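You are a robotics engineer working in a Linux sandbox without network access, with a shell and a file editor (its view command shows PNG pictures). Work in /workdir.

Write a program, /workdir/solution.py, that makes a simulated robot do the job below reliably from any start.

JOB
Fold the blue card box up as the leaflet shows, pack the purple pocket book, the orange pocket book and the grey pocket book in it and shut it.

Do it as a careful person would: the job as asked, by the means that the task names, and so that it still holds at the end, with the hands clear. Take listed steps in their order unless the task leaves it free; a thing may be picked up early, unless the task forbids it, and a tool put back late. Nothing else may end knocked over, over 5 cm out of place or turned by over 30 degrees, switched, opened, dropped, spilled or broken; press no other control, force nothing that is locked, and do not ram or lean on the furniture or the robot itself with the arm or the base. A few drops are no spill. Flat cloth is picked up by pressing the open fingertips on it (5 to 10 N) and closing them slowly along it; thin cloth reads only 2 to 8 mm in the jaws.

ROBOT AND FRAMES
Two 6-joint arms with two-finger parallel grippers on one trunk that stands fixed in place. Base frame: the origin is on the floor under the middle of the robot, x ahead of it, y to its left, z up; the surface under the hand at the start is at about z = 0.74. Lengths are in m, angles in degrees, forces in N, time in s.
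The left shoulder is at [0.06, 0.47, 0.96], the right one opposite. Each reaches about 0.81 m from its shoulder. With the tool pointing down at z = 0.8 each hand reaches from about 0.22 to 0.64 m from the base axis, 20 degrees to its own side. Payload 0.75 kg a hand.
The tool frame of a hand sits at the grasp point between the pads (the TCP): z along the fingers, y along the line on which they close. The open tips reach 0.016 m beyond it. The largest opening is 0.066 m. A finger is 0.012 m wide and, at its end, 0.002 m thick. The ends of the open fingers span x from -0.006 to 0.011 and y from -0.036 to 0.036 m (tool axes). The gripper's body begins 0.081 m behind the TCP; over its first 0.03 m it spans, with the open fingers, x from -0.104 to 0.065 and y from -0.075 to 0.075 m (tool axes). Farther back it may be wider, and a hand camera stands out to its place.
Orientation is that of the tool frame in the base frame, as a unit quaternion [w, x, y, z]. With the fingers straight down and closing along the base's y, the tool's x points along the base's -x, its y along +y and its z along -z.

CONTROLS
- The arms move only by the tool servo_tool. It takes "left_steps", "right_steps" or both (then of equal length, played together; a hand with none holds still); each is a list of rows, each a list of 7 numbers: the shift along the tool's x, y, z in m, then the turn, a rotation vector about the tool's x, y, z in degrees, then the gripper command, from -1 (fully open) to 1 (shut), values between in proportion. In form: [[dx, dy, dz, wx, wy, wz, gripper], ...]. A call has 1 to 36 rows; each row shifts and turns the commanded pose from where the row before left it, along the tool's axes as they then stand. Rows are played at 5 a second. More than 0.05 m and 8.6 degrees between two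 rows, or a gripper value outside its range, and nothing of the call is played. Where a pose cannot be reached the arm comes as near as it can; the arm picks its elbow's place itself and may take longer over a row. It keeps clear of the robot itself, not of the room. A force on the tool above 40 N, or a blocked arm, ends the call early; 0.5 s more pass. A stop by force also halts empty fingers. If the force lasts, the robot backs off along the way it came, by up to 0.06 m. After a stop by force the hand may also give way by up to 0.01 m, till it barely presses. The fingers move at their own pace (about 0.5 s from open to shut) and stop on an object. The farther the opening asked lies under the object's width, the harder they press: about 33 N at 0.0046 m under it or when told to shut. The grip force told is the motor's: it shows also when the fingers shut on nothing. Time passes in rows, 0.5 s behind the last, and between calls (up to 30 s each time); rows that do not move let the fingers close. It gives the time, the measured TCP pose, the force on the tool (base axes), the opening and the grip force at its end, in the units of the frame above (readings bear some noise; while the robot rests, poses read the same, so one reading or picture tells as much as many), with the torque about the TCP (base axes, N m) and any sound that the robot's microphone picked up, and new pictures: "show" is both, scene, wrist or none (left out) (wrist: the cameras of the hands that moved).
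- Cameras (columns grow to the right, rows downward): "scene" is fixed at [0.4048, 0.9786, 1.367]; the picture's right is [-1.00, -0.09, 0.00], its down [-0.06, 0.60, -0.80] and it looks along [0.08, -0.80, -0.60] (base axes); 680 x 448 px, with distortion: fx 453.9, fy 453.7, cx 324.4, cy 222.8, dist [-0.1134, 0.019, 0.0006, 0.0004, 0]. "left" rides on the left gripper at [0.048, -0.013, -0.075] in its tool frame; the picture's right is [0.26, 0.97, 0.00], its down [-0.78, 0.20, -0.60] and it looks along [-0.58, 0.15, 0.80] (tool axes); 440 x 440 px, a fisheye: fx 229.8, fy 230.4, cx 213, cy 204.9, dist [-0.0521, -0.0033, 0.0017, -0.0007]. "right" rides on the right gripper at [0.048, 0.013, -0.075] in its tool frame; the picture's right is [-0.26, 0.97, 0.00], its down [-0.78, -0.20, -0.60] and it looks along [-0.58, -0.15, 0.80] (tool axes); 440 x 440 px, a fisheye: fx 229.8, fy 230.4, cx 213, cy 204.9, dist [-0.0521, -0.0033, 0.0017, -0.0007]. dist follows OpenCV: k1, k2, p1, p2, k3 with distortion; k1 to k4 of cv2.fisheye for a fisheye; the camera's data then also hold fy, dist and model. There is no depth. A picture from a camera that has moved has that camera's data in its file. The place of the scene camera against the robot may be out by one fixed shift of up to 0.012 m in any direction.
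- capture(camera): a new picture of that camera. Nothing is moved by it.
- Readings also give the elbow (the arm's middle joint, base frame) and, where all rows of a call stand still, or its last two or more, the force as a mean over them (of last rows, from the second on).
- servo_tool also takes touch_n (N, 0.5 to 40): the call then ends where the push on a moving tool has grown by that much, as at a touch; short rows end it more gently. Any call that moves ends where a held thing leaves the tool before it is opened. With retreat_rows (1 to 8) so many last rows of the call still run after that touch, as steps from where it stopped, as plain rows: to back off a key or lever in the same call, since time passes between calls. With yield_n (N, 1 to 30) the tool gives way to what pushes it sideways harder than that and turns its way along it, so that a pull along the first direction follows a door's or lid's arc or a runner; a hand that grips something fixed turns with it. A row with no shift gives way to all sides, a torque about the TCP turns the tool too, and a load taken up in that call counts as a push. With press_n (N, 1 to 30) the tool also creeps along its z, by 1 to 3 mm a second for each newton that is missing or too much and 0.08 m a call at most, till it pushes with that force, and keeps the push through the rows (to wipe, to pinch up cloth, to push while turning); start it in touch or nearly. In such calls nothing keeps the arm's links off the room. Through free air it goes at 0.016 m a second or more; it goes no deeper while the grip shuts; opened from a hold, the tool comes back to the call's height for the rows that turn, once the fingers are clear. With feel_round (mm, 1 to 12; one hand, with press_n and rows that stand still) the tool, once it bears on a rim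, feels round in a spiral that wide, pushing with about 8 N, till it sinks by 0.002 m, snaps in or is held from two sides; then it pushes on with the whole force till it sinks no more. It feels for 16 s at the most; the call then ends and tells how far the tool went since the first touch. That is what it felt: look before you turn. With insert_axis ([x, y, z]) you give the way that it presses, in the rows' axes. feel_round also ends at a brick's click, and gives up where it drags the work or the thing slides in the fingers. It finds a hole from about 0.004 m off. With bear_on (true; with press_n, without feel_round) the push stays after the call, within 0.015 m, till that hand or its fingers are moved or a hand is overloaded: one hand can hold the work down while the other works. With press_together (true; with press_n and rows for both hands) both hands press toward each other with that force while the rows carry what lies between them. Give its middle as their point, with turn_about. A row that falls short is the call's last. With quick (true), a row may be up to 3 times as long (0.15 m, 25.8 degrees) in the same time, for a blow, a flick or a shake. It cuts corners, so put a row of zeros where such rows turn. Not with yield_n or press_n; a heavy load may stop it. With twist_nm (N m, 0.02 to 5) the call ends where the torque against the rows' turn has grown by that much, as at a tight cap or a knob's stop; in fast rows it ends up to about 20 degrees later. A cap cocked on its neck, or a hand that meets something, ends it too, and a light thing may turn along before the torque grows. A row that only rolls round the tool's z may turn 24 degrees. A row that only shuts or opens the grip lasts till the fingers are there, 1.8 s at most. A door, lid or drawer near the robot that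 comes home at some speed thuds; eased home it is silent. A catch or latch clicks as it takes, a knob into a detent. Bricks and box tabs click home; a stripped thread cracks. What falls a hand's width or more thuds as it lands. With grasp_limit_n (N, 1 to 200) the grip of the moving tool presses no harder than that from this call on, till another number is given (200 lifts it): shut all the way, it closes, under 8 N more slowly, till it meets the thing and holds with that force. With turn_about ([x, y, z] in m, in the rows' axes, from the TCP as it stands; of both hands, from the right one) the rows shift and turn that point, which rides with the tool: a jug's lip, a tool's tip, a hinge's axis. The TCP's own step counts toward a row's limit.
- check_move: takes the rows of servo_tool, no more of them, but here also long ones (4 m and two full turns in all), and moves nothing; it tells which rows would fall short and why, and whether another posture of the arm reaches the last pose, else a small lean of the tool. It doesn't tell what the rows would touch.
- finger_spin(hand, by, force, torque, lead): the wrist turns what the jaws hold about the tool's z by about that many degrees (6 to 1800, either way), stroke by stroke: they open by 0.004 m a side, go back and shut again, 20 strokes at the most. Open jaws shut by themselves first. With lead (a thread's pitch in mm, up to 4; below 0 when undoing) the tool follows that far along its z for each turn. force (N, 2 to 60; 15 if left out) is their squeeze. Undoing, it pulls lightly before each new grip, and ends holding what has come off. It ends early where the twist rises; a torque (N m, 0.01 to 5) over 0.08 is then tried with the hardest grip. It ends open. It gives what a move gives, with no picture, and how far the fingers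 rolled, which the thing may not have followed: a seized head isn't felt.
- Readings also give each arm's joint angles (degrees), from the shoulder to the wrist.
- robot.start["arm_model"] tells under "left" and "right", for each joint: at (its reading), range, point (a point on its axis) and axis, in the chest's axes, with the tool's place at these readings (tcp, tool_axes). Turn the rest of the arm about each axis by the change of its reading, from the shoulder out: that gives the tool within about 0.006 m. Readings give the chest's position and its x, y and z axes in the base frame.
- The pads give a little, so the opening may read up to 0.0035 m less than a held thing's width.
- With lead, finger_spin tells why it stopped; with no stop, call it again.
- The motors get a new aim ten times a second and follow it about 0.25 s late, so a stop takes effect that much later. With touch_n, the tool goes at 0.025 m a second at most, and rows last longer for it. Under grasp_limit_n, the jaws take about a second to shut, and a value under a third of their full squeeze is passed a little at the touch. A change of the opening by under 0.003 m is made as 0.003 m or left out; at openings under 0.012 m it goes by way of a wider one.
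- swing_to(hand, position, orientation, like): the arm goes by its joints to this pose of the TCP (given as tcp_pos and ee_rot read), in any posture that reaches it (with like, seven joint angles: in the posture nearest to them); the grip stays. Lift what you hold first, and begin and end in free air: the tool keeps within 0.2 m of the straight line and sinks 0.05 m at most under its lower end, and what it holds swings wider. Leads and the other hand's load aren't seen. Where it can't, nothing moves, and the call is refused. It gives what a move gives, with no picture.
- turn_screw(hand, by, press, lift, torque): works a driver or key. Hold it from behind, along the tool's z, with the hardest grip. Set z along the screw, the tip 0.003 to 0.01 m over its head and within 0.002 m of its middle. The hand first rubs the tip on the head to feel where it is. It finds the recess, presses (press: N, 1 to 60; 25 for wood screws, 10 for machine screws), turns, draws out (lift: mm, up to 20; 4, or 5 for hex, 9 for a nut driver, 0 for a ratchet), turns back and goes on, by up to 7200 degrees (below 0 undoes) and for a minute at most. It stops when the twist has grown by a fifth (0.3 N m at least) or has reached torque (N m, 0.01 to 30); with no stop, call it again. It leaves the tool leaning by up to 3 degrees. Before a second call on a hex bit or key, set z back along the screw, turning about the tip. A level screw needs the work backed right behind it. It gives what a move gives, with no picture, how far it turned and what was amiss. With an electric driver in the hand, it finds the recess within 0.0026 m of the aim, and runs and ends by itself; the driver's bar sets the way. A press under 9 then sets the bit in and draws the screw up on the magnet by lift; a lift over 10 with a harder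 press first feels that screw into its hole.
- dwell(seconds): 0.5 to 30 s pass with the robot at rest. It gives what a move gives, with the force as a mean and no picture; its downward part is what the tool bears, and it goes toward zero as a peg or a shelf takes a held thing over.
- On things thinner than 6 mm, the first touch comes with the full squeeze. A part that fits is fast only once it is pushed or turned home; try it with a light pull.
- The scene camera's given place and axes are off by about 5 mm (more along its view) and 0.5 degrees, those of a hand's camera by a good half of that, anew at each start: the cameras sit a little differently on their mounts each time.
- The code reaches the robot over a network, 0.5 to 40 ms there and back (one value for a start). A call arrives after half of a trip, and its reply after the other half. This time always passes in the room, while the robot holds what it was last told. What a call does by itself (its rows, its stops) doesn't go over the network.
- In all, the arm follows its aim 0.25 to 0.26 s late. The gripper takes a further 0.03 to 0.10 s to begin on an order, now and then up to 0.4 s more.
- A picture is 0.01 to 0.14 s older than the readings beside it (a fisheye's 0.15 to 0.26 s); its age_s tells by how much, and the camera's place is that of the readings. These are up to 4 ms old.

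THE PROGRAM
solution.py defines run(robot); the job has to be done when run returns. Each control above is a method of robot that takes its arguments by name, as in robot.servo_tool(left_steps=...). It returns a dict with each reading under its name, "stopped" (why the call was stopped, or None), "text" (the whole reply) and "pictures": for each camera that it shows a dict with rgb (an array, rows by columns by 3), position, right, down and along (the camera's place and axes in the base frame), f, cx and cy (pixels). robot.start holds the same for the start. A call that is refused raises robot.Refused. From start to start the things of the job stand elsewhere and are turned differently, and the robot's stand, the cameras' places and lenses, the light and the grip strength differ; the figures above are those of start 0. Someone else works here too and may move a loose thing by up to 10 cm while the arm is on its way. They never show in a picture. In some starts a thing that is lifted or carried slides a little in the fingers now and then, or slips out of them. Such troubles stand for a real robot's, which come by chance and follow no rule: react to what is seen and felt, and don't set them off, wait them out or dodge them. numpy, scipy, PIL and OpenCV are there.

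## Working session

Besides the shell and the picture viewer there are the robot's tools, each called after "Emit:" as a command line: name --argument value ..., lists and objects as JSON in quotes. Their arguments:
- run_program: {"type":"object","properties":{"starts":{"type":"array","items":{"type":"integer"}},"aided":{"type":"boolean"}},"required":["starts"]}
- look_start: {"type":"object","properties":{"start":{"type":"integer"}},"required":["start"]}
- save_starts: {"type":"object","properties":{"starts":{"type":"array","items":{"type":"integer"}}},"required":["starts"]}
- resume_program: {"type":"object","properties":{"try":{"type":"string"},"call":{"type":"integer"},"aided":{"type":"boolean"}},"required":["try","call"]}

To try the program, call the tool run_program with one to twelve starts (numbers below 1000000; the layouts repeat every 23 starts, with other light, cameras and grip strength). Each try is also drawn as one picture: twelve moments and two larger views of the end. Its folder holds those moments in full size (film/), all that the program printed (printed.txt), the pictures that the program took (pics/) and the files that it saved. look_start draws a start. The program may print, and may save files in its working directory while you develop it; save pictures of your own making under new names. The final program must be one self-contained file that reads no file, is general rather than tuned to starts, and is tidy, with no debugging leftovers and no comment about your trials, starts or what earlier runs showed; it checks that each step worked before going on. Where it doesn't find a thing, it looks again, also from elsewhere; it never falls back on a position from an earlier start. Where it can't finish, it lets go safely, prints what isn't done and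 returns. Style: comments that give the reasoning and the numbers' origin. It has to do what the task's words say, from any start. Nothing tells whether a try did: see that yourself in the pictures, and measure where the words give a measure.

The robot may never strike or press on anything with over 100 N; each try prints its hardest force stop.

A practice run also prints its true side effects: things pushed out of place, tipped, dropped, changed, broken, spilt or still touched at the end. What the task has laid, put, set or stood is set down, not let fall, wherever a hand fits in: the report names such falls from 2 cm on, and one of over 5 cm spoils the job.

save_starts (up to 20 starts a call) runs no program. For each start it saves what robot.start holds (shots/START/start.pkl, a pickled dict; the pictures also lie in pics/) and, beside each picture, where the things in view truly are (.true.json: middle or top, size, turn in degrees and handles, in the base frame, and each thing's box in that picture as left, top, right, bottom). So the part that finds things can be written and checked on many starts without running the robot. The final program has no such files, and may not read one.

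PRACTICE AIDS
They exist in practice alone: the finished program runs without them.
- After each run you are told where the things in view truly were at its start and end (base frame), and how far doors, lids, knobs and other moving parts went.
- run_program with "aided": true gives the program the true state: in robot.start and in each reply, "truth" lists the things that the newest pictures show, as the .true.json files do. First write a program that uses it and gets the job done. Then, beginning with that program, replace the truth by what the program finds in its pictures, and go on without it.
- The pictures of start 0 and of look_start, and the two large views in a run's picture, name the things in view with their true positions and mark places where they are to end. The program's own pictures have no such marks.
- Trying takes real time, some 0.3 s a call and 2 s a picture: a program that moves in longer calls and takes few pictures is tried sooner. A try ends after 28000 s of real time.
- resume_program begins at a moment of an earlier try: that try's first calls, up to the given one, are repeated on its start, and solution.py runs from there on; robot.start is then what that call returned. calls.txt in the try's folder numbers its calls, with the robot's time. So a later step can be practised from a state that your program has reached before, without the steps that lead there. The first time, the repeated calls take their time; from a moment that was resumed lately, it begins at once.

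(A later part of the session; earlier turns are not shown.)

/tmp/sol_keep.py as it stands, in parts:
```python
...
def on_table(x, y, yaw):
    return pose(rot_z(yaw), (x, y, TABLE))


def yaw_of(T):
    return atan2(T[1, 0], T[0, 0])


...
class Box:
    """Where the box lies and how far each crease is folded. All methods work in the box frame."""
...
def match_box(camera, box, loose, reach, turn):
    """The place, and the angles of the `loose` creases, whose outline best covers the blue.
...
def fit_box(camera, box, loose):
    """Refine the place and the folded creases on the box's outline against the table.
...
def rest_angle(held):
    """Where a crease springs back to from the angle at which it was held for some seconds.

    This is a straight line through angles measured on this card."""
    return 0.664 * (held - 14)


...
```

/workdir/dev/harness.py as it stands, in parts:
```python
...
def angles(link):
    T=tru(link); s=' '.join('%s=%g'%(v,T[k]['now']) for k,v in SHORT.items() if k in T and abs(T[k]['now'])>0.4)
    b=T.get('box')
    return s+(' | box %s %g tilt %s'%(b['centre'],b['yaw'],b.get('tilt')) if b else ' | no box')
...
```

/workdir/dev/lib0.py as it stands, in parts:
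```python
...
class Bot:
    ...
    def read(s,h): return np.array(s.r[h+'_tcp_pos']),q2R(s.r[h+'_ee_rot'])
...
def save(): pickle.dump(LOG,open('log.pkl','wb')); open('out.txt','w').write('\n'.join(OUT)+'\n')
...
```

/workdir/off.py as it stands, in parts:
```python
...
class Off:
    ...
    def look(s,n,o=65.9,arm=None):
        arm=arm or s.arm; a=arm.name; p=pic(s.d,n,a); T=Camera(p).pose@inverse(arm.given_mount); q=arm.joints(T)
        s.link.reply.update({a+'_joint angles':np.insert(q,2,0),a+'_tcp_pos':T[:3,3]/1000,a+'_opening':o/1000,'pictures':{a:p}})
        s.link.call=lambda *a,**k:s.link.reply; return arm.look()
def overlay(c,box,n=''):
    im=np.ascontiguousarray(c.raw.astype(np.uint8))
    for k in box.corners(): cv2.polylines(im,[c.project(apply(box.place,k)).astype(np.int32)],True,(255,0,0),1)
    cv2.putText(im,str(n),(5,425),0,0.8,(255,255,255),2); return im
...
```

```bash
cd /workdir; cat src/60_bench.py; sed -n 1,200p src/65_move.py
```

```text
# --------------------------------------------------------------------------------------- looking

# Pictures aimed at these places overlap, and cover all of the table that the arms reach.
SCAN_PLACES = np.array([(350, -130), (580, -130), (580, -380), (350, -380),
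                        (350, 20), (550, 100), (580, 370), (350, 300)])
# Angles of the back wall, lid and flap: shut, ajar, and three ways in which the lid springs open.
LID_STATES = ((88, 92, 86), (86, 78, 90), (50, 50, 45), (32, 40, 55), (30, 0, 55))


class Bench:
    """Both arms and all that is known of the scene."""

    def __init__(self, robot):
        self.link = Link(robot)
        self.left, self.right = Arm(self.link, "left"), Arm(self.link, "right")
        self.box = Box(None)  # flat, at a place that is yet to be found
        self.table = None
        self.books = {}       # books on the table, in the base frame
        self.aboard = {}      # books on the box, in the box frame
        self.locked = False   # whether the front wall's tabs are home

    def use(self, arm):
        """Clear the other arm out of this one's way."""
        # Where both hands are at the box, the left one is on top and has to leave first.
        if arm is self.right or apart(self.left.here(), self.right.here())[0] < 300:
            self.left.park()
        if arm is self.left:
            self.right.park()
        return arm

    def nearer_arm(self, y):
        return self.right if y < 0 else self.left

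    @staticmethod
    def survey(arm, place):
        """Look at the flat blank from several postures, and calibrate the arm on its known outline."""
        middle = apply(place, (0, 25, 0))
        heading = rot_z(atan2(*(middle - arm.shoulder)[1::-1]))
        views, tips = [], []
        # The tool's lean sideways and towards the shoulder, its spin and its distance.
        for side, lean, spin, distance in ((0, 0, 0, 200), (0, -30, 0, 190), (35, 0, -60, 160), (0, 15, -85, 130),
                                           (-35, 0, 0, 160), (-20, -15, 85, 150), (0, 15, 60, 130), (0, 0, 0, 100)):
            # A blank that is out of reach is looked at from farther back and more aslant.
            for far in np.linspace(0, 1, 21):
                R = heading @ rot((side * (1 - 0.7 * far), lean - (55 + lean) * far, 0)) @ rot_z(spin) @ DOWN
                T = tool_at(middle, R, vec(-10 + 50 * far, 0, distance + 280 * far))
                if arm.ease([T]) > 4:
                    arm.travel(T, 50)
                    camera = arm.look()
                    _, rough = match_blank(camera, place[:2, 3], vec(110, 110), yaw_of(place) + np.arange(-12, 13, 2))
                    seen, information, agreeing = fit_blank(camera, rough)
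                    # A fifth of the outline's 600 points is enough to fix the camera's pose.
                    if agreeing > 120:
                        views.append((camera, seen, information))
                        tips += find_tips(camera, arm.mount)
                    break
        if len(views) < 4:
            return None, []
        place, misfit = calibrate(arm, views, tips, place)
        say(arm.name, len(views), len(tips), round(misfit, 1), arm.offsets, arm.mount[:3, 3])
        # Views that disagree mean that the blank was moved in between.
        return place if misfit < 4 else None, [camera for camera, _, _ in views]

    def find_blank(self, by_hand):
        """Seek the blank with the scene camera or the hands' cameras, and calibrate both arms on it.

        Returns the close pictures, or None if it was not there or moved meanwhile."""
        if by_hand:
            overviews = [camera for camera, _ in self.scan((0, 0))]
        else:
            self.use(self.left).park()
            overviews = [Camera(self.link.call("capture", camera="scene")["pictures"]["scene"])]
        matches = [match_blank(camera, vec(430, 50), vec(250, 550), np.arange(0, 360, 4)) for camera in overviews]
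        _, place = max(matches, key=lambda match: match[0])
        arms, places, cameras = (self.left, self.right), [], []
        for arm in arms:
            place, views = self.survey(self.use(arm), place)
            if place is None:
                return None
            places.append(place)
            cameras += [(arm, camera) for camera in views]
        # No view shows how an arm is turned about its shoulder; but both arms have seen the same blank.
        levers = [np.radians(np.cross(Z, T[:3, 3] - arm.shoulder))[:2] for arm, T in zip(arms, places)]
        turns = np.linalg.solve(np.column_stack([levers[0], -levers[1]]), (places[1] - places[0])[:2, 3])
        say("turns", turns, yaw_of(places[0]) + turns[0] - yaw_of(places[1]) - turns[1])
        # The shoulders' readings are good to about a degree; much more means that the blank was moved.
        if np.abs(turns).max() > 3:
            return None
        for arm, turn in zip(arms, turns):
            arm.offsets[0] += arm.sign * turn
        self.box = Box(about(self.left.shoulder, rot_z(turns[0])) @ places[0])
        return [camera.placed(arm.forward(camera.joints + arm.offsets) @ arm.mount) for arm, camera in cameras]

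    def find_things(self):
        """Find the blank and the books, and map the table."""
        cameras = self.find_blank(by_hand=False) or self.find_blank(by_hand=True) or self.find_blank(by_hand=False)
        if not cameras:
            raise Failed("the flat blank is not to be seen")
        cameras += self.find_books(PACKING_ORDER)
        self.table = Table(cameras, self.box.place, self.books.values())

    def view_from(self, arm, T, height):
        """Take a hand's camera to a pose by way of a height. If the arm is stopped, the picture is taken there."""
        with suppress(Stopped):
            self.use(arm).go(T, height, WIDE)
            arm.follow([(T, WIDE)])
        return arm.look()

    def scan(self, shift):
        """Pictures of all the table that is in reach, each with the place at which it was aimed."""
        views = []
        for x, y in SCAN_PLACES + shift:
            arm = self.nearer_arm(y)
            T = arm.view_pose(vec(x, y, TABLE), 300, Y)
            if T is not None:
                views.append((self.view_from(arm, T, max(200, self.headroom())), on_table(x, y, 0)))
        return views

    def find_books(self, colours):
        """Scan the table, if need be anew from elsewhere, and look closely at the likeliest places of each book."""
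        cameras, missing = [], list(colours)
        for shift in ((0, 0), (60, 90), (-60, -90)):
            views = self.scan(shift)
            cameras += [camera for camera, _ in views]
            for colour in missing[:]:
                guesses = [find_book(camera, colour, place, (170, 280)) for camera, place in views]
                guesses.sort(key=lambda guess: -guess[1])
                sightings = (self.inspect(self.nearer_arm(book[1, 3]), colour, book) for book, _ in guesses[:4])
                book = next((book for book in sightings if book is not None), None)
                if book is not None:
                    self.note(colour, book)
                    missing.remove(colour)
            if not missing:
                return cameras
        raise Failed("the %s book is nowhere to be seen" % missing[0])

    def inspect(self, arm, colour, book):
        """Look down on a place; the book's pose if it lies thereabouts.

        If it is not just there, a wider view proposes another place, which a close one has to confirm."""
        for close in (True, False, True):
            T = arm.view_pose(book[:3, 3], max(170 if close else 270, self.headroom() + 45), book[:3, 0])
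            if T is not None:
                found, score = find_book(self.view_from(arm, T, self.headroom()), colour, book, 30 if close else 130)
                self.check_book(colour, found, score)
                if not close:
                    book = found
                elif score > BOOK_SEEN:
                    return found
        return None

    def note(self, colour, book):
        """Remember where a book lies: on the table, or on the box and so moving with it."""
        self.books.pop(colour, None)
        self.aboard.pop(colour, None)
        book = on_table(*book[:2, 3], yaw_of(book))
        local = inverse(self.box.place) @ book
        if abs(local[0, 3]) < 105 and -60 < local[1, 3] < 230:
            self.aboard[colour] = up(CARD) @ local
        else:
            self.books[colour] = book

    def whereabouts(self, colour):
        return self.box.place @ self.aboard[colour] if colour in self.aboard else self.books[colour]

    def headroom(self):
        """A height over the table at which the fingertips clear the box."""
        return max(100, np.vstack(self.box.corners())[:, 2].max() + 30)

    def see(self, loose=None, focus=(0, 30, 0)):
        """Look at the box and update its place, and the angles of the creases for which `loose` lists some to try."""
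        arm, loose, guesses = self.left, loose or {}, [{}]
        if self.box.angles["back wall"] > 0:
            # Once raised, the lid may be shut, ajar or sprung open to any degree, and it keeps creeping.
            loose = {"back wall": np.arange(8, 91, 4), "lid": np.arange(0, 97, 4), "lid flap": np.arange(22, 100, 8)}
            guesses += [dict(zip(loose, state)) for state in LID_STATES]
        # From beyond the flap the camera has to be higher, or the front wall would be out of the picture.
        distance = self.headroom() + max(110, 0.6 * focus[1])
        for attempt in range(3):
            across = arm.here()[:3, 1] if attempt == 0 else self.box.place[:3, 2 - attempt]
            T = arm.view_pose(apply(self.box.place, focus), distance + 40 * attempt, across)
            if T is None:
                continue
            camera = self.view_from(arm, T, self.headroom())
            # The wider search is for a box that was pushed aside.
            for reach, turn in ((30, 4), (150, 90)):
                matches = [match_box(camera, self.box.folded(guess), loose, reach, turn) for guess in guesses]
                box, agreement = max(matches, key=lambda match: match[1])
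                if agreement <= 0.85:
                    self.check_box(box, agreement, 0)
                # Blurred and cut edges leave up to a tenth of the blue unexplained even in a true match.
                if agreement > 0.85:
                    box, agreeing = fit_box(camera, box, loose)
                    self.check_box(box, agreement, agreeing)
                    if agreeing > 50:
                        self.box = box
                        return camera
        raise Failed("the box does not look as it should")

    def approach(self, T, opening, arm=None):
        """Come down from above to a pose in the box frame."""
        arm, T = arm or self.left, self.box.place @ T
        arm.go(T, self.headroom(), opening)
        arm.move(T, opening, speed=20, within=1.0)

    def play(self, stops, push=(0, 0, 0), arm=None, **options):
        """Arm.follow for poses and a push in the box frame."""
        place = self.box.place
        (arm or self.left).follow([(place @ T, opening) for T, opening in stops], push=place[:3, :3] @ push, **options)

    def fingertips(self, side=0):
        """Where the left hand's fingertips are in the box frame: their middle, or the one on a side."""
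        return apply(inverse(self.box.place) @ self.left.pose(), TIP + Y * side * self.left.gap() / 2)

    def let_go(self, arm):
        """Open a little, so as not to spread the card round the fingers, draw them out and rise."""
        here = arm.here()
        if apply(here, TIP)[2] < TABLE + self.headroom() - 5:
            arm.follow([(here, np.clip(arm.gap() + 12, 20, WIDE) if arm.gap() > 0.8 else None)], rest=1)
            arm.follow([(arm.raised(here @ up(-40), 0), None)], speed=20)
            arm.rise(self.headroom())

    @staticmethod
    def put_down(arm):
        """If the jaws still hold a book, lower it until something bears it."""
        if arm.holds_book():
            here = arm.here()
            with suppress(Stopped):
                arm.follow([(up(TABLE + 5 - apply(here, TIP)[2]) @ here, None)], speed=4, touch_n=12)

    def get_clear(self):
        """Let go of everything and lift both hands."""
        for arm in (self.left, self.right):
            self.put_down(arm)
            # A hand that is caught on the card may be stopped again on its way out.
            for _ in range(3):
                with suppress(Stopped):
                    self.let_go(arm)
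            arm.learn_lag()

    def attempt(self, step, *arguments):
        """Do a step; if the robot cuts it short, get clear and return None."""
        try:
            return step(*arguments)
        except Stopped as stop:
            say(stop)
            self.get_clear()
            return None

    def wait(self, seconds):
        self.link.call("dwell", seconds=seconds)


# ------------------------------------------------------------------ moving the books and the box

PIVOT = 75 * Y       # about this point the half-folded box turns in the least room
# Books are carried just over the 23 mm blocks on the table, and so cannot fall far if they slip.
# At that height they go round the box's side and in between its back ears.
CARRY_HEIGHT = 34
WAY_IN = np.array([(165, 120, 0), (0, 120, 0), (0, 4, 0)])


def low_points(poses):
    """The box's middle, and the points of a hand in some poses that are low enough to meet things on the table."""
    points = np.vstack([np.zeros(3)] + [apply(T, HAND_POINTS) for T in poses])
    return points[points[:, 2] < 30]


class Mover(Bench):
    """Carrying the books, and sliding the box to where the arms can work on it."""

    def way_in(self, book, goal):
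        """The places that a book passes on its way into the box."""
        x, y, _ = apply(inverse(self.box.place), book[:3, 3])
        passed = 0 if x > 110 and y < 120 else 1 if y > 110 else 2
        return [pose(goal[:3, :3], point) for point in apply(self.box.place, WAY_IN[passed:])]

    def plan_carry(self, arm, book, goal, boxed):
        """The least tilted hold across a book that serves all the way: (hold, places to pass), or None.

        A book may be laid either way round. Only a nearly upright hand fits between the box's walls."""
        def room(hold, way):
            places = [blend(book, way[0], u) for u in (0, 1 / 3, 2 / 3)] + way
            return min(arm.ease([way[-1] @ hold]), arm.ease(up(CARRY_HEIGHT) @ T @ hold for T in places))

        # A half turn is ruled out, since the wrist might take it the other way round than planned.
        ends = [end for end in (goal, goal @ pose(rot_z(180))) if apart(book, end)[1] < 172]
        ways = [[*(self.way_in(book, end) if boxed else ()), end] for end in ends]
        tilts, sides = (range(-20, 21, 5), (-4, 0, 4)) if boxed else (range(-45, 46, 5), range(-12, 13, 3))
        for tilt, side in sorted(product(tilts, sides), key=lambda lean: abs(lean[0]) + 4 * abs(lean[1])):
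            # Leaning sideways lowers one of the open fingertips, which has to stay off the table.
            height = max(6, 1.5 + WIDE / 2 * sin(abs(side)))
            holds = [tool_at(height * Z, rot_y(side) @ rot_x(tilt) @ axes(-Z, way * X)) for way in (1, -1)]
            holds = [hold for hold in holds if apply(hold, BODY)[:, 2].min() > 20 and arm.ease([book @ hold]) > 3]
            plans = list(product(holds, ways))
            rooms = [room(*plan) for plan in plans]
            if max(rooms, default=0) > 3:
                return plans[np.argmax(rooms)]
        return None

    def room_for(self, book, places):
        """Table.room for a book, among the other books and with the box at any of `places`."""
        things = [apply(other, BOOK_CORNERS) for other in self.books.values() if other is not book]
        things += [apply(place, np.vstack(self.box.corners())) for place in places]
        return self.table.room(self.table.free, things)

    def bare_spots(self, book, places, near):
        """Where a book could lie on the table with the box at any of `places`, the nearest to `near` first."""
        room = self.room_for(book, places)
        spots = [on_table(*spot) for spot in product(range(260, 540, 20), range(-300, 241, 20), range(0, 180, 30))]
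        spots.sort(key=lambda spot: np.linalg.norm(spot[:2, 3] - near))
        # The outline takes in the open fingers. Tight spots come last.
        outline = np.array([(x, y, 0) for x in (-36, 0, 36) for y in (-41, -14, 14, 41)])
        return (spot for least in (18, 8) for spot in spots if room(apply(spot, outline)) > least)

    def leaves_room(self, place, colour):
        """Whether the box at a place leaves a bare spot at which one arm can pass a book to the other."""
        room = self.room_for(self.books.get(colour), [place])
        # A book's corners lie 49 mm from its middle. The left hand has to stand upright there; the right one may lean.
        return any(room(spot[None]) > 66 for spot in filled(np.mgrid[280:500:10, -100:200:10])
                   if self.left.radius(spot) < UPRIGHT_REACH and self.right.radius(spot) < UPRIGHT_REACH + 70)

    def plan_leg(self, arms, book, goal, boxed):
        """The arm, hold and way of a book's next move: to its goal, or else to where the other arm takes over.

        None if there is no such move for any of `arms`."""
        for arm in arms:
            plan = self.plan_carry(arm, book, goal, boxed)
            if plan:
                return (arm, *plan)
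        first = [arm for arm in arms if self.plan_carry(arm, book, book, False)]
        second = [arm for arm in (self.left, self.right) if self.plan_carry(arm, goal, goal, boxed)]
        for spot in self.bare_spots(book, [self.box.place], (380, 40)) if first else ():
            if any(self.plan_carry(arm, pose(p=12 * arm.sign * Y) @ spot, goal, boxed) for arm in second):
                for arm in first:
                    plan = self.plan_carry(arm, book, spot, False)
                    if plan:
                        return (arm, *plan)
        return None

    def draw_in(self, colour):
        """Press the fingertips on a book that is too far off to be gripped, and drag it towards the nearer shoulder."""
        book = self.whereabouts(colour)
        arm, room = self.use(self.nearer_arm(book[1, 3])), self.room_for(book, [self.box.place])
        inward = unit((arm.shoulder - book[:3, 3]) * (1, 1, 0))
        pull = max((rot_z(turn) @ inward for turn in (0, 25, -25, 50, -50)),
                   key=lambda pull: min(room(apply(book, BOOK_CORNERS) + 30 * pull), 18))
        # This far from its middle, both fingertips are still on the cover, however it is turned.
        top, across, shift = apply(book, BOOK[2] * Z) + 12 * inward, np.cross(Z, inward), pose(p=30 * pull)
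        presses = (tool_at(top, rot(across * lean) @ axes(-Z, way * across))
                   for lean in range(0, 61, 10) for way in (1, -1))
        T = next((T for T in presses
                  if arm.ease([up(30) @ T, T, shift @ T]) > 3 and apply(T, BODY)[:, 2].min() > TABLE + 40), None)
        if T is None or room(apply(shift @ book, BOOK_CORNERS)) < 0:
            raise Failed("a book lies out of reach")
        say("draw", arm.name, np.round(T[:3, 2], 2), np.round(pull, 2))
        arm.go(up(6) @ T, self.headroom(), 30)
        arm.move(up(6) @ T, 30, speed=20, within=1.5)
        arm.follow([(T, None)], speed=2)
        # The pads grip it twice as well as the table does.
        arm.follow([(T, None), (shift @ T, None)], push=3 * pull - 8 * Z, speed=5)
        arm.rise(self.headroom())
        self.note(colour, shift @ book)

    def carry(self, arm, book, hold, way):
        """Carry a book past some places and set it down at the last. Returns where it now lies."""
        goal = way[-1]
        arm.go(up(20) @ book @ hold, self.headroom(), WIDE)
        arm.move(up(20) @ book @ hold, WIDE, speed=20, within=1.5)
        arm.follow([(book @ hold, None)], speed=6)
        arm.follow([(book @ hold, 0)], rest=5, grasp_limit_n=20)
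        # Only if the box stands between the book and the first of these places is it lifted over the walls.
        rim = apply(self.box.place, self.box.rim())
        near = cdist(rim[:, :2], np.linspace(book[:2, 3], way[0][:2, 3], 30)).min(1) < (55 if len(way) != 2 else 0)
        height = max(CARRY_HEIGHT + 6, rim[near, 2].max(initial=0) - TABLE + 18)
        start, first = arm.raised(book @ hold, height), arm.raised(way[0] @ hold, height)
        say("carry", arm.name, "gap", round(arm.gap(), 1), "h", round(height), len(way), "tilt", np.round(np.degrees(np.arcsin(hold[:2, 2]))))
        onward = [(arm.raised(T @ hold, CARRY_HEIGHT + 6), None) for T in way for _ in range(2)]
        for move in (lambda: arm.follow([(start, None)], speed=10),
                     lambda: arm.follow([(first, None)], speed=18, turn_speed=5.5),
                     lambda: arm.follow(onward, speed=12),
                     lambda: arm.move(up(8) @ goal @ hold, speed=10, within=1.5),
                     lambda: arm.follow([(up(-1) @ goal @ hold, None)], speed=3)):
            # The pads give, so a held book reads about a millimetre less than its width.
            if not 49 < arm.gap() < 57:
                raise Stopped("the book is not in the jaws")
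            move()
        # The jaws open only just, since the fingers' backs may be wedged against the books beside it.
        with suppress(Stopped):
            arm.follow([(goal @ hold, arm.gap() + 3.5)], rest=2)
        arm.rise(self.headroom())
        return goal

    def bring(self, colour, place, boxed):
        """Get a book from wherever it lies to a place on the table or, if `boxed`, to one in the box frame."""
        arm, slipped, changes = self.nearer_arm(self.whereabouts(colour)[1, 3] + 60), False, 0
        for count in range(16):
            goal = self.box.place @ place if boxed else place
            book = self.inspect(arm, colour, self.whereabouts(colour))
            if book is None:
                self.find_books([colour])
                arm = self.nearer_arm(self.whereabouts(colour)[1, 3])
                continue
            self.note(colour, book)
            book = self.whereabouts(colour)
            miss = np.abs(apply(inverse(goal) @ book, BOOK_CORNERS)).max(0) - BOOK / 2
            # A book that has merely dropped into its place is taken up again and set down.
            if (miss[:2] < (vec(6, 8) + max(0, count - 5) if boxed else 15)).all() and not (slipped and count < 9):
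                return
            # At the edge of their reach, each arm may see the book where the other one had better take it.
            leg = self.plan_leg((self.left, self.right) if changes < 2 else (arm,), book, goal, boxed)
            # An arm takes a book only where its own camera has just seen it.
            if leg and leg[0] is not arm:
                arm, changes = leg[0], changes + 1
                continue
            changes = 0
            if not leg:
                self.attempt(self.draw_in, colour)
                continue
            _, hold, way = leg
            slipped = self.attempt(self.carry, arm, book, hold, way) is None
            under_hand = on_table(*apply(arm.here(), TIP)[:2], yaw_of(arm.here() @ inverse(hold)))
            # The box may have been pushed aside meanwhile, and the book's place in it with it.
            if boxed and len(way) > 1:
                self.see()
            self.note(colour, under_hand if slipped else way[-1])
        raise Failed("the %s book does not get to its place" % colour)

    def reach(self, left, options=(1, -1), right=lambda option: [], pressed=(), suits=lambda place: True):
        """Make sure that the arms can do a move, if need be by sliding the box on the table.

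        `left(option)` and `right(option)` list the hands' poses in the box frame; the usual options
        are the two ways round of the jaws. `pressed` lists points that the table has to bear, and `suits`
        is a further test of the box's place. Returns the best option."""
        moves = [(option, left(option), right(option)) for option in options]
        moves = [(*move, low_points(move[1] + move[2])) for move in moves]
        bare = self.table.room(self.table.free | self.table.air)

        def room(place, move):
            # The right hand works at the box's right side, which has to face that arm, or the arms would cross.
            if move[2] and place[1, 0] > -0.6:
                return -100
            helper = self.right.ease(place @ up(-depth) @ T for T in move[2] for depth in (0, 15))
            if helper < 0 or bare(apply(place, move[3])) < 3:
                return min(helper, -1)
            return min(helper, self.left.ease(place @ T for T in move[1]))

        def merit(move):
            # Of the options that are easy enough, the one with the least swing of the joints wins.
            ease = room(self.box.place, move)
            if ease < 8:
                return ease
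            return min(ease, 25) + 10 - np.abs(self.left.joints(self.box.place @ move[1][0]) - self.left.aim).max() / 36
```

Emit:
save_starts --starts '[200]'

```text
shots/200: start.pkl, pics/000_scene.true.json, pics/000_right.true.json, pics/000_left.true.json
```

```bash
cd /workdir; sed -n 395,472p runs/130_start200/calls.txt | awk '{printf "%s:%.1f(+%.1f)%s ", $1,$2,$2-p,($4=="dwell"?"D":""); p=$2}'; echo; echo; sed -n 505,560p runs/131_start200/calls.txt | awk '{printf "%s:%.1f(+%.1f)%s ", $1,$2,$2-p,($4=="dwell"?"D":""); p=$2}'; echo; sed -n '/checkpoint ears/,/checkpoint front/p' runs/131_start200/out.txt | cut -c1-260; sed -n 200,340p src/65_move.py; cat src/40_blank.py | sed -n '/^def match_box/,$p'
```

```text
395:663.4(+663.4) 396:664.1(+0.7) 397:665.2(+1.1) 398:665.9(+0.7) 399:667.8(+1.9) 400:669.0(+1.2) 401:672.7(+3.7) 402:675.0(+2.3) 403:681.5(+6.5)D 404:684.0(+2.5) 405:686.2(+2.2) 406:687.7(+1.5) 407:688.6(+0.9) 408:689.9(+1.3) 409:690.6(+0.7) 410:691.4(+0.8) 411:692.9(+1.5) 412:694.8(+1.9) 413:695.5(+0.7) 414:696.8(+1.3) 415:697.5(+0.7) 416:699.4(+1.9) 417:700.1(+0.7) 418:702.3(+2.2) 419:704.0(+1.7) 420:710.5(+6.5)D 421:712.6(+2.1) 422:714.8(+2.2) 423:716.3(+1.5) 424:717.2(+0.9) 425:718.6(+1.4) 426:719.3(+0.7) 427:720.0(+0.7) 428:721.7(+1.7) 429:723.4(+1.7) 430:724.1(+0.7) 431:724.8(+0.7) 432:725.9(+1.1) 433:727.0(+1.1) 434:727.8(+0.8) 435:728.9(+1.1) 436:730.4(+1.5) 437:731.3(+0.9) 438:732.0(+0.7) 439:732.7(+0.7) 440:734.4(+1.7) 441:735.3(+0.9) 442:742.8(+7.5) 443:746.5(+3.7) 444:750.0(+3.5)D 445:751.1(+1.1) 446:753.2(+2.1) 447:754.7(+1.5) 448:755.8(+1.1) 449:757.1(+1.3) 450:757.9(+0.8) 451:758.5(+0.6) 452:763.2(+4.7) 453:764.5(+1.3) 454:765.2(+0.7) 455:766.5(+1.3) 456:767.8(+1.3) 457:770.9(+3.1) 458:772.0(+1.1) 459:773.4(+1.4) 460:774.3(+0.9) 461:775.8(+1.5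) 462:776.5(+0.7) 463:777.2(+0.7) 464:778.6(+1.4) 465:781.1(+2.5) 466:785.3(+4.2) 467:786.6(+1.3) 468:787.3(+0.7) 469:788.0(+0.7) 470:788.7(+0.7) 471:789.4(+0.7) 472:790.5(+1.1) 

505:839.5(+839.5) 506:840.2(+0.7) 507:841.3(+1.1) 508:843.0(+1.7) 509:843.9(+0.9) 510:845.6(+1.7) 511:846.8(+1.2) 512:854.0(+7.2) 513:858.2(+4.2) 514:861.7(+3.5)D 515:862.8(+1.1) 516:864.9(+2.1) 517:866.4(+1.5) 518:867.5(+1.1) 519:868.9(+1.4) 520:869.6(+0.7) 521:870.3(+0.7) 522:871.9(+1.6) 523:873.8(+1.9) 524:874.5(+0.7) 525:875.6(+1.1) 526:876.3(+0.7) 527:878.2(+1.9) 528:878.9(+0.7) 529:882.6(+3.7) 530:886.2(+3.6)D 531:887.9(+1.7) 532:890.0(+2.1) 533:891.5(+1.5) 534:892.6(+1.1) 535:894.0(+1.4) 536:894.7(+0.7) 537:895.4(+0.7) 538:899.5(+4.1) 539:900.8(+1.3) 540:901.6(+0.8) 541:902.3(+0.7) 542:903.0(+0.7) 543:903.7(+0.7) 544:905.1(+1.4) 545:906.4(+1.3) 546:909.5(+3.1) 547:910.6(+1.1) 548:911.9(+1.3) 549:912.8(+0.9) 550:914.4(+1.6) 551:915.1(+0.7) 552:915.8(+0.7) 553:919.6(+3.8) 554:921.5(+1.9) 555:922.3(+0.8) 556:923.2(+0.9) 557:924.3(+1.1) 558:925.0(+0.7) 559:927.0(+2.0) 560:927.7(+0.7) 
#408 checkpoint ears
#408 slide [429.67 310.63] -76
#420 see 0.99 159 err [ 3.2 -0.7] -1.5 rfe+3 LS=91.9 RS=91.9 LFE=90.4 RFE=88.1 LBE=86.6 RBE=87.6 FW=0.5 | box [0.431, 0.313, 0.742] -76 tilt 0
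#428 over 0.8
#428 met 0.7 tips [53.2  0.8 -0. ] [-12.3   0.6   5.9] open 65.8 0.1 F [ 3. -3.  1.] LS=91.9 RS=91.9 LFE=87.7 RFE=88.1 LBE=86.6 RBE=87.6 | box [0.44, 0.315, 0.742] -76 tilt 0
#435 wall top -2.0 o=64.8 O=63.0 tips [44.   2.2 23.9] [-14.7   1.8   2.2] open 62.6 7.0 F [13. -5. 26.] LS=91.9 RS=91.9 LFE=87.7 RFE=88.1 LBE=86.6 RBE=87.6 WT=15.4 IW=14.7 | box [0.444, 0.315, 0.742] -75 tilt 0
#436 wall top top 45 d=12 O=59.0 tips [26.3  1.8 43.8] [-15.2   1.7   2.9] open 58.3 5.1 F [11. -4. 24.] LS=91.9 RS=91.9 LFE=87.7 RFE=88.1 LBE=86.6 RBE=87.6 WT=44.7 IW=14.7 | box [0.444, 0.315, 0.742] -75 tilt 0
#444 see 0.99 203 err [ 5.3 -1.7] -1.3 lfe+3 rfe+3 LS=91.9 RS=91.9 LFE=87.7 RFE=88.1 LBE=86.5 RBE=87.6 WT=21 IW=-1.1 | box [0.442, 0.316, 0.742] -75 tilt 0
#454 wall top top 45 d=11 O=52.1 tips [23.6  0.3 38.4] [-12.2   0.4   2.9] open 50.4 3.7 F [12. -6. 23.] LS=91.9 RS=91.9 LFE=87.7 RFE=88.1 LBE=86.5 RBE=87.6 WT=65.2 IW=12.3 | box [0.441, 0.316, 0.742] -75 tilt 0
#462 see 0.99 199 err [ 5.2 -0.7] -1.3 lfe+3 rfe+3 LS=91.9 RS=91.9 LFE=87.7 RFE=88 LBE=86.5 RBE=87.5 WT=34.4 IW=0.7 | box [0.441, 0.317, 0.742] -75 tilt 0
#469 wall top top 45 d=16 O=42.6 tips [ 6.4  0.8 22.9] [-14.4   0.7   2.8] open 29.0 0.1 F [10. -4. 14.] LS=91.9 RS=91.9 LFE=87.6 RFE=88 LBE=86.4 RBE=87.5 WT=98.1 IW=9.3 | box [0.444, 0.317, 0.742] -75 tilt 0
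#470 closed g=142 end=12.5 tips [-7.9  1.2  9.6] [-15.2   1.2   2.3] open 10.3 0.0 F [13. -6. 24.] LS=91.9 RS=91.9 LFE=87.6 RFE=88 LBE=86.4 RBE=87.5 WT=121.5 IW=8.1 | box [0.446, 0.316, 0.742] -75 tilt 0
#478 see 0.99 219 err [ 4.3 -0.6] -1.3 lfe+3 rfe+3 LS=91.9 RS=91.9 LFE=87.6 RFE=88 LBE=86.4 RBE=87.5 WT=70.9 IW=1.5 | box [0.448, 0.318, 0.742] -75 tilt 0
#488 wall top top 35 d=36 O=28.1 tips [-2.2  1.6 25.2] [-34.4   1.7   2.5] open 39.4 0.0 F [11. -5. 20.] LS=91.9 RS=91.9 LFE=87.5 RFE=87.9 LBE=86.4 RBE=87.5 WT=108.4 IW=4.9 | box [0.445, 0.318, 0.742] -75 tilt 0
#489 closed g=143 end=22.4 tips [-18.3   1.9  14.4] [-35.4   1.9   2.3] open 20.9 0.0 F [12. -5. 21.] LS=91.9 RS=91.9 LFE=88.1 RFE=88.2 LBE=86.4 RBE=87.5 WT=141 IW=7.8 | box [0.447, 0.318, 0.742] -75 tilt 0
#497 see 0.99 218 err [ 4.7 -0.9] -1.3 lfe+3 rfe+3 LS=91.9 RS=91.9 LFE=87.7 RFE=88.2 LBE=86.4 RBE=87.4 WT=83.3 IW=1.5 | box [0.45, 0.319, 0.742] -75 tilt 0
#508 over 2.0
#508 met 0.6 tips [48.1  1.   1.2] [-17.6   0.3   7.4] open 66.0 0.2 F [ 4. -3.  1.] LS=91.9 RS=91.9 LFE=87.6 RFE=88.1 LBE=86.4 RBE=87.4 WT=83.3 IW=1.5 | box [0.461, 0.321, 0.742] -75 tilt 0
#512 front wall -2.9 o=61.2 O=59.2 tips [37.8  2.8 22. ] [-16.2   2.5   1.8] open 57.6 4.1 F [13. -4. 24.] LS=91.7 RS=91.9 LFE=87.8 RFE=88.1 LBE=86.3 RBE=87.4 FW=26.9 WT=91.9 IW=1.5 | box [0.47, 0.321, 0.741] -74 tilt 0
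#513 front wall top 45 d=13 O=54.7 tips [22.5  2.3 39.7] [-14.7   2.4   2.6] open 52.6 7.3 F [12. -5. 24.] LS=91.7 RS=91.9 LFE=88.6 RFE=88.6 LBE=86.3 RBE=87.4 FW=54.7 WT=91.9 IW=1.5 | box [0.47, 0.321, 0.741] -74 tilt 0
#521 see 0.98 233 err [ 3.7 -1. ] -1.3 lfe+3 rfe+3 fw+2 LS=91.7 RS=91.9 LFE=87.8 RFE=88.3 LBE=86.3 RBE=87.4 FW=28.1 WT=83.8 IW=1.5 | box [0.47, 0.323, 0.742] -74 tilt 0
#529 front wall top 45 d=5 O=41.2 tips [20.   1.8 29.3] [-6.8  1.9  2.7] open 37.7 4.0 F [12. -6. 22.] LS=91.6 RS=91.9 LFE=89.3 RFE=89.3 LBE=86.3 RBE=87.4 FW=77.2 WT=83.7 IW=1.5 | box [0.476, 0.323, 0.742] -74 tilt 0
#537 see 0.99 231 err [ 4.7 -0.5] -1.3 lfe+3 rfe+3 LS=91.6 RS=91.9 LFE=88.2 RFE=88.3 LBE=86.3 RBE=87.4 FW=41.2 WT=83.6 IW=1.4 | box [0.475, 0.325, 0.742] -74 tilt 0
#537 slide [431.37 320.68] -75
#552 see 0.99 189 err [ 3.7 -0.5] -1.3 lfe+3 rfe+3 LS=91.9 RS=91.9 LFE=88.4 RFE=88.3 LBE=86.3 RBE=87.3 FW=40.7 WT=83.6 IW=1.4 | box [0.436, 0.325, 0.742] -72 tilt 0
#561 front wall top 45 d=5 O=34.1 tips [15.   2.2 25.4] [-8.4  2.2  2.8] open 32.6 0.8 F [11. -4. 17.] LS=91.9 RS=91.9 LFE=89.5 RFE=89.5 LBE=86.2 RBE=87.3 FW=86.1 WT=83.4 IW=1.4 | box [0.444, 0.325, 0.741] -72 tilt 0
#569 see 0.99 237 err [ 4.2 -1.3] -1.4 lfe+2 rfe+2 LS=91.9 RS=91.9 LFE=88.5 RFE=88.5 LBE=86.2 RBE=87.3 FW=47.2 WT=79.5 IW=0.6 | box [0.441, 0.327, 0.742] -72 tilt 0
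#569 checkpoint front
            return min(ease, 25) + 10 - np.abs(self.left.joints(self.box.place @ move[1][0]) - self.left.aim).max() / 36

        def best_route(books, slack):
            # A few steps more are worth it for a place that leaves the arms more room.
            best, most, longest = None, 4, np.inf
            for route in self.routes(self.margins(books, slack)):
                if len(route) > longest or most > 12:
                    break
                ease = max(room(route[-1], move) for move in moves) if self.borne(route[-1], pressed) > 8 else 0
                if ease > most and suits(route[-1]):
                    best, most, longest = route, ease, min(longest, len(route) + 3)
            return best

        for _ in range(10):
            move = max(moves, key=merit)
            if merit(move) > 2.5 and self.borne(self.box.place, pressed) > 0 and suits(self.box.place):
                if not self.meets_book(move[3]):
                    return move[0]
                self.make_way([self.box.place], [apply(self.box.place, move[3])])
                continue
            # If there is no other way, books are moved, and then the box may brush what it should keep clear of.
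            for slack, books in ((slack, books) for slack in (0, 20) for books in (self.books, {})):
                route = best_route(books, slack)
                if route:
                    break
            else:
                break
            if books is self.books:
                self.attempt(self.slide, route, slack)
            else:
                self.make_way(route, [apply(place, np.vstack(self.box.corners())) for place in route])
            self.see()
        raise Failed("the box cannot be brought within reach")

    def meets_book(self, points):
        """Whether any of some points in the box frame is beside a book on the table, or just over it."""
        offsets = [np.abs(apply(inverse(book) @ self.box.place, points)) for book in self.books.values()]
        return any((offset < BOOK / 2 + (4, 4, 22)).all(1).any() for offset in offsets)

    def keep_off(self):
        """Each stroke drags the box by a centimetre or so. If it has crept up to something, slide it back."""
        margins = self.margins(self.books, 0)
        # Things other than the books are blurred in the map, so the box may reach 10 mm into their patches.
        if self.meets_book(self.box.rim()) or margins(self.box.place)[2:].min() < -22:
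            routes = (route for route in islice(self.routes(margins), 150) if margins(route[-1])[2:].min() > 0)
            for route in islice(routes, 1):
                with suppress(Failed):
                    self.attempt(self.slide, route)
                self.see()

    def make_way(self, route, shapes):
        """Lay the book that reaches farthest into some shapes aside, clear of the box's route."""
        colour = max(self.books, key=lambda colour: max(inside(hull(shape), p) for shape in shapes
                                                        for p in apply(self.books[colour], BOOK_CORNERS)))
        spot = next(self.bare_spots(self.books[colour], route, (330, -90)), None)
        if spot is None:
            raise Failed("there is no room on the table")
        self.bring(colour, spot, False)

    def borne(self, place, pressed=()):
        """How far the box at a place is from tipping off the table, also when it is pressed at some points."""
        # The open box's weight centres about 30 mm behind the middle of its base. Shutting the lid
        # shifts it by as much, and any one move may drag the box by up to 25 mm more.
        spots = [(30 * Y, 55)] + [(point, 0) for point in pressed]
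        return min(inside(self.table.top, apply(place, point)) - margin for point, margin in spots)

    def margins(self, books, slack):
        """A function that tells how far the box at a place is clear of the robot's stand, of tipping
        off the table, and then of each thing on it."""
        rim, table = self.box.rim(), self.table
        rooms = table.rooms(table.free | table.air, [apply(book, BOOK_CORNERS) for book in books.values()])

        def margins_at(place):
            points = apply(place, rim)
            return vec(points[:, 0].min() - STAND_FRONT + 10, self.borne(place) - 5, *(rooms(points) - 12 + slack))
        return margins_at

    def routes(self, margins):
        """All ways along which the box can be slid and turned in small steps, the shortest first."""
        start, first = self.box.place, margins(self.box.place)
        queue, seen = deque([((0, 0, 0), [start], first)]), {(0, 0, 0)}
        # Pressed on, the flat blank slides but does not turn; that takes a wall to hold it by.
        steps = np.eye(3, dtype=int)[:3 if any(self.box.angles[side] > 70 for side in SIDES) else 2]
        while queue:
            (x, y, turn), route, before = queue.popleft()
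            yield route
            for cell in [(x + a, y + b, (turn + c) % 48) for a, b, c in (*steps, *-steps)]:
                if cell not in seen:
                    seen.add(cell)
                    place = pose(p=15 * vec(*cell[:2], 0)) @ start @ about(PIVOT, rot_z(7.5 * cell[2]))
                    after = margins(place)
                    # Where the box already lies too close to something, it must hardly get closer.
                    if (after >= np.where(before < 0, first - 3.5, 0)).all():
                        queue.append((cell, route + [place], after))

    def slide(self, route, slack=0, sides=SIDES):
        """Slide the box as far along a route as one sweep takes it: by a standing wall, or else by its base."""
        if self.box.lid_angle() > 120:
            raise Failed("the box is out of reach, and its lid covers the walls")
        arm, start, margins = self.use(self.left), self.box.place, self.margins(self.books, slack)
        # A loose side stays where it is left, so it is held leaning a little inwards.
        walls = [pose(rot_z(90), WALL_MIDDLE * Y)] * self.locked
        walls += [self.box.crease(side) @ pose(rot_y(0 if self.locked else -5))
                  for side in sides if self.box.angles[side] > 70]
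        holds = [wall @ tool_at(22 * Z, rot_x(tilt) @ axes(-Z, way * X))
                 for tilt in (0, -25, 25) for wall in walls for way in (1, -1)]
        gripped = bool(holds)
        holds = holds or [tool_at((0, y, CARD - 0.2), rot_z(spin) @ DOWN) for y in (45, 80) for spin in (0, 180)]
        pivot = pose(p=PIVOT)
        sweeps = [[blend(start @ pivot, goal @ pivot, u) @ inverse(pivot) for u in np.linspace(0, 1, 13)]
                  for goal in route[:0:-1] if apart(start, goal)[1] < 130]
        # A sweep over more than one step cuts the route's corners, so it is checked anew.
        least = np.minimum(margins(start), 0) - 4
        clear = (sweep for sweep in sweeps if sweep is sweeps[-1] or all((margins(T) > least).all() for T in sweep))
        plans = ((sweep, hold) for sweep in clear for hold in holds
                 if arm.ease(place @ hold for place in (up(70) @ start, *sweep, up(70) @ sweep[-1])) > 0)
        sweep, hold = next(plans, (None, None))
        if sweep is None:
            raise Failed("the box is out of reach")
        say("slide", sweep[-1][:2, 3], round(yaw_of(sweep[-1])))
        stops, end = [(place @ hold, None) for place in sweep], sweep[-1] @ hold
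        if gripped:
            self.approach(up(38) @ hold, 30)
            self.play([(hold, None)], speed=10)
            self.play([(hold, 0)], rest=2, grasp_limit_n=200)
            arm.follow(stops, speed=10, turn_speed=3)
            arm.follow([(end, 24)], rest=1)
        else:
            self.approach(up(4) @ hold, WIDE)
            self.play([(hold, None)], speed=2)
            # The pads grip the card twice as well as the table does, which resists with about 4 N.
            drag = 4 * unit((end - start @ hold)[:3, 3] + 1e-6)
            arm.follow(stops, push=drag - 10 * Z, speed=8, turn_speed=3)
        arm.follow([(end, None), (up(70) @ end, None)])
        self.box.place = sweep[-1]
```

```bash
cd /workdir; grep -n "def match_box" -A75 src/*.py | cut -d- -f3- | cut -c1-150; cat > o4.py <<'E'
exec(open('off.py').read())
import sys
O=Off('runs/130_start200',on_table(428,298,-71))
ang={'left side':91.5,'right side':91.5,'left front ear':90,'left back ear':86,'right front ear':90,'right back ear':86,'wall top':83}
box=Box(on_table(450,319,-75),ang); ims=[]
c=O.look(474); loose={'wall top':np.arange(0,99,3)}; b,a=match_box(c,box,loose,60,12); box,k=fit_box(c,b,loose); ims.append(overlay(c,box,474))
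print(round(a,2),k,box.place[:2,3],round(yaw_of(box.place),1),box.angles['wall top'])
box.angles['front wall']=rest_angle(56)
c=O.look(499); loose={'front wall':np.arange(0,rest_angle(56)+6,3),'wall top':np.arange(0,121,3)}; b,a=match_box(c,box,loose,30,4); ims.append(overlay(c,b,'match'))
print(round(a,2),b.place[:2,3],round(yaw_of(b.place),1),b.angles['front wall'],b.angles['wall top'])
b2,k=fit_box(c,b,loose); ims.append(overlay(c,b2,'fit'))
print(k,b2.place[:2,3],round(yaw_of(b2.place),1),b2.angles['front wall'],b2.angles['wall top'])
box.angles['front wall']=0
loose={'front wall':np.arange(0,rest_angle(95)+6,3),'wall top':np.arange(0,121,3)}; b,a=match_box(c,box,loose,30,4)
b2,k=fit_box(c,b,loose); ims.append(overlay(c,b2,'slip'))
print(round(a,3),k,b2.place[:2,3],round(yaw_of(b2.place),1),b2.angles['front wall'],b2.angles['wall top'])
Image.fromarray(np.hstack(ims)).save('v/a.png')
E
python3 o4.py
```

```text
src/50_survey.py:28:def match_box(camera, box, loose, reach, turn):
    """The place, and the angles of the `loose` creases, whose outline best covers the blue.

    Also returns the share of the blue that this explains."""
    step, half = 2.5, 340.0
    low, size, margin = vec(-half, 50 - half), int(2 * half / step), int(reach / step)

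    def evidence(margin):
        view = camera.plan_view(box.place, low - margin * step, low + (size + margin - 0.5) * step, step)
        masks = colour_masks(camera.tint(view))
        return masks["card"].astype(np.float32) - masks["wood"], apply(inverse(box.place), camera.pose[:3, 3])

    for _ in range(2 if loose else 1):
        (blue, eye), best = evidence(margin), (-np.inf, None)
        for yaw in np.arange(-turn, turn + 1, 2):
            turned = about(50 * Y, rot_z(yaw))
            mask = silhouette(box, eye, low, size, step, turned)
            score = cv2.matchTemplate(blue, mask.astype(np.float32), cv2.TM_CCORR)
            row, column = np.unravel_index(np.argmax(score), score.shape)
            if score[row, column] > best[0]:
                best = (score[row, column], pose(p=vec(column - margin, row - margin, 0) * step) @ turned)
        box = Box(box.place @ best[1], box.angles)
        (blue, eye), margin, turn = evidence(0), 6, 2
        for name, angles in loose.items():
            # Of angles that look alike, the one nearest to what is expected wins.
            cost = cv2.contourArea(hull(PANELS[name][3])) / 2500
            box = max((box.folded({name: a}) for a in angles), key=lambda other: (
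                (blue * silhouette(other, eye, low, size, step)).sum()
                - cost * abs(other.angles[name] - box.angles[name])))
    mask = silhouette(box, eye, low, size, step)
    near = cv2.dilate(mask, np.ones((21, 21))) > 0
    wrong = ((blue < 0) & (mask > 0)).sum() + ((blue > 0) & near & (mask == 0)).sum()
    return box, 1 - (wrong + 50) / (((blue > 0) & near).sum() + 50)


def fit_box(camera, box, loose):
    """Refine the place and the folded creases on the box's outline against the table.

    Also returns the number of edge points that agree with the result."""
    names = [name for name in PANELS if box.angles[name] or name in loose]
    # How far the rough match may be out: about two of its steps.
    doubt = vec(5, 5, 2, *(8 if name in loose else 2 for name in names))
    camera = camera.placed(inverse(box.place) @ camera.pose)
    eye, low = camera.pose[:3, 3], vec(-400, -350)

    def model(x):
        return box.folded({name: box.angles[name] + a for name, a in zip(names, x[3:])}), pose(rot_z(x[2]), (*x[:2], 0))

    def rims(x):
        other, move = model(x)
        return cast(np.concatenate([apply(T, RIMS[name]) for name, T in faces(other, eye, move).items()], 1), eye)

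    x = np.zeros(len(doubt))
    for radius in (7, 5, 3, 2.5):
        (other, move), (points, ahead) = model(x), rims(x)
        normals = np.cross(ahead - points, Z)
        normals /= np.linalg.norm(normals, axis=1)[:, None] + 1e-9
        mask = silhouette(other, eye, low, 1600, 0.5, move)
        out, back = (camera.sample(mask, ((points + d * normals)[:, :2] - low) / 0.5).astype(int) for d in (0.8, -0.8))
        outer, outwards = out != back, normals * (back - out)[:, None]
        pixels, normal, offset, found = card_edge(camera, points[outer], outwards[outer], radius)
        J = np.column_stack([((camera.project(rims(x + d)[0][outer]) - pixels) * normal).sum(1) / 0.05
                             for d in 0.05 * np.eye(len(x))])
        change = np.zeros(len(x))
        for n in range(8):
            # Neighbouring points err alike, so each counts as a measurement to no better than 1 px.
            weight = found / (1 + ((offset - J @ change) / max(0.6, radius / (1 + n))) ** 2)
            change = np.linalg.solve(J.T @ (J * weight[:, None]) + np.diag(doubt ** -2.0),
                                     J.T @ (weight * offset) - x / doubt ** 2)
        x += change
    other, move = model(x)
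    angles = {**box.angles, **{name: other.angles[name] for name in loose}}
    return Box(box.place @ move, angles), int((found & (np.abs(offset - J @ change) < 1)).sum())


def find_cut_edge(camera, box, name, angles):
8 16 1.1025565103576898 [ 0.01  0.12 -0.22 -4.13 -0.68 -2.63] [434.71 308.86] -70.56269889264505
8 1 0.9689786422514093 [ 0.04  0.18  0.51 -4.79 -1.9   2.99] [449.93 283.85] -72.66795136047578
0.99 178 [445.87 314.22] -77.5 82.24199088600322
0.99 [462.96 318.01] -77.5 24.0 81
124 [462.35 316.56] -77.6 36.519872943378715 80.86614481757067
0.975 126 [462.33 316.75] -77.7 33.44507181026734 70.59017653397046
```

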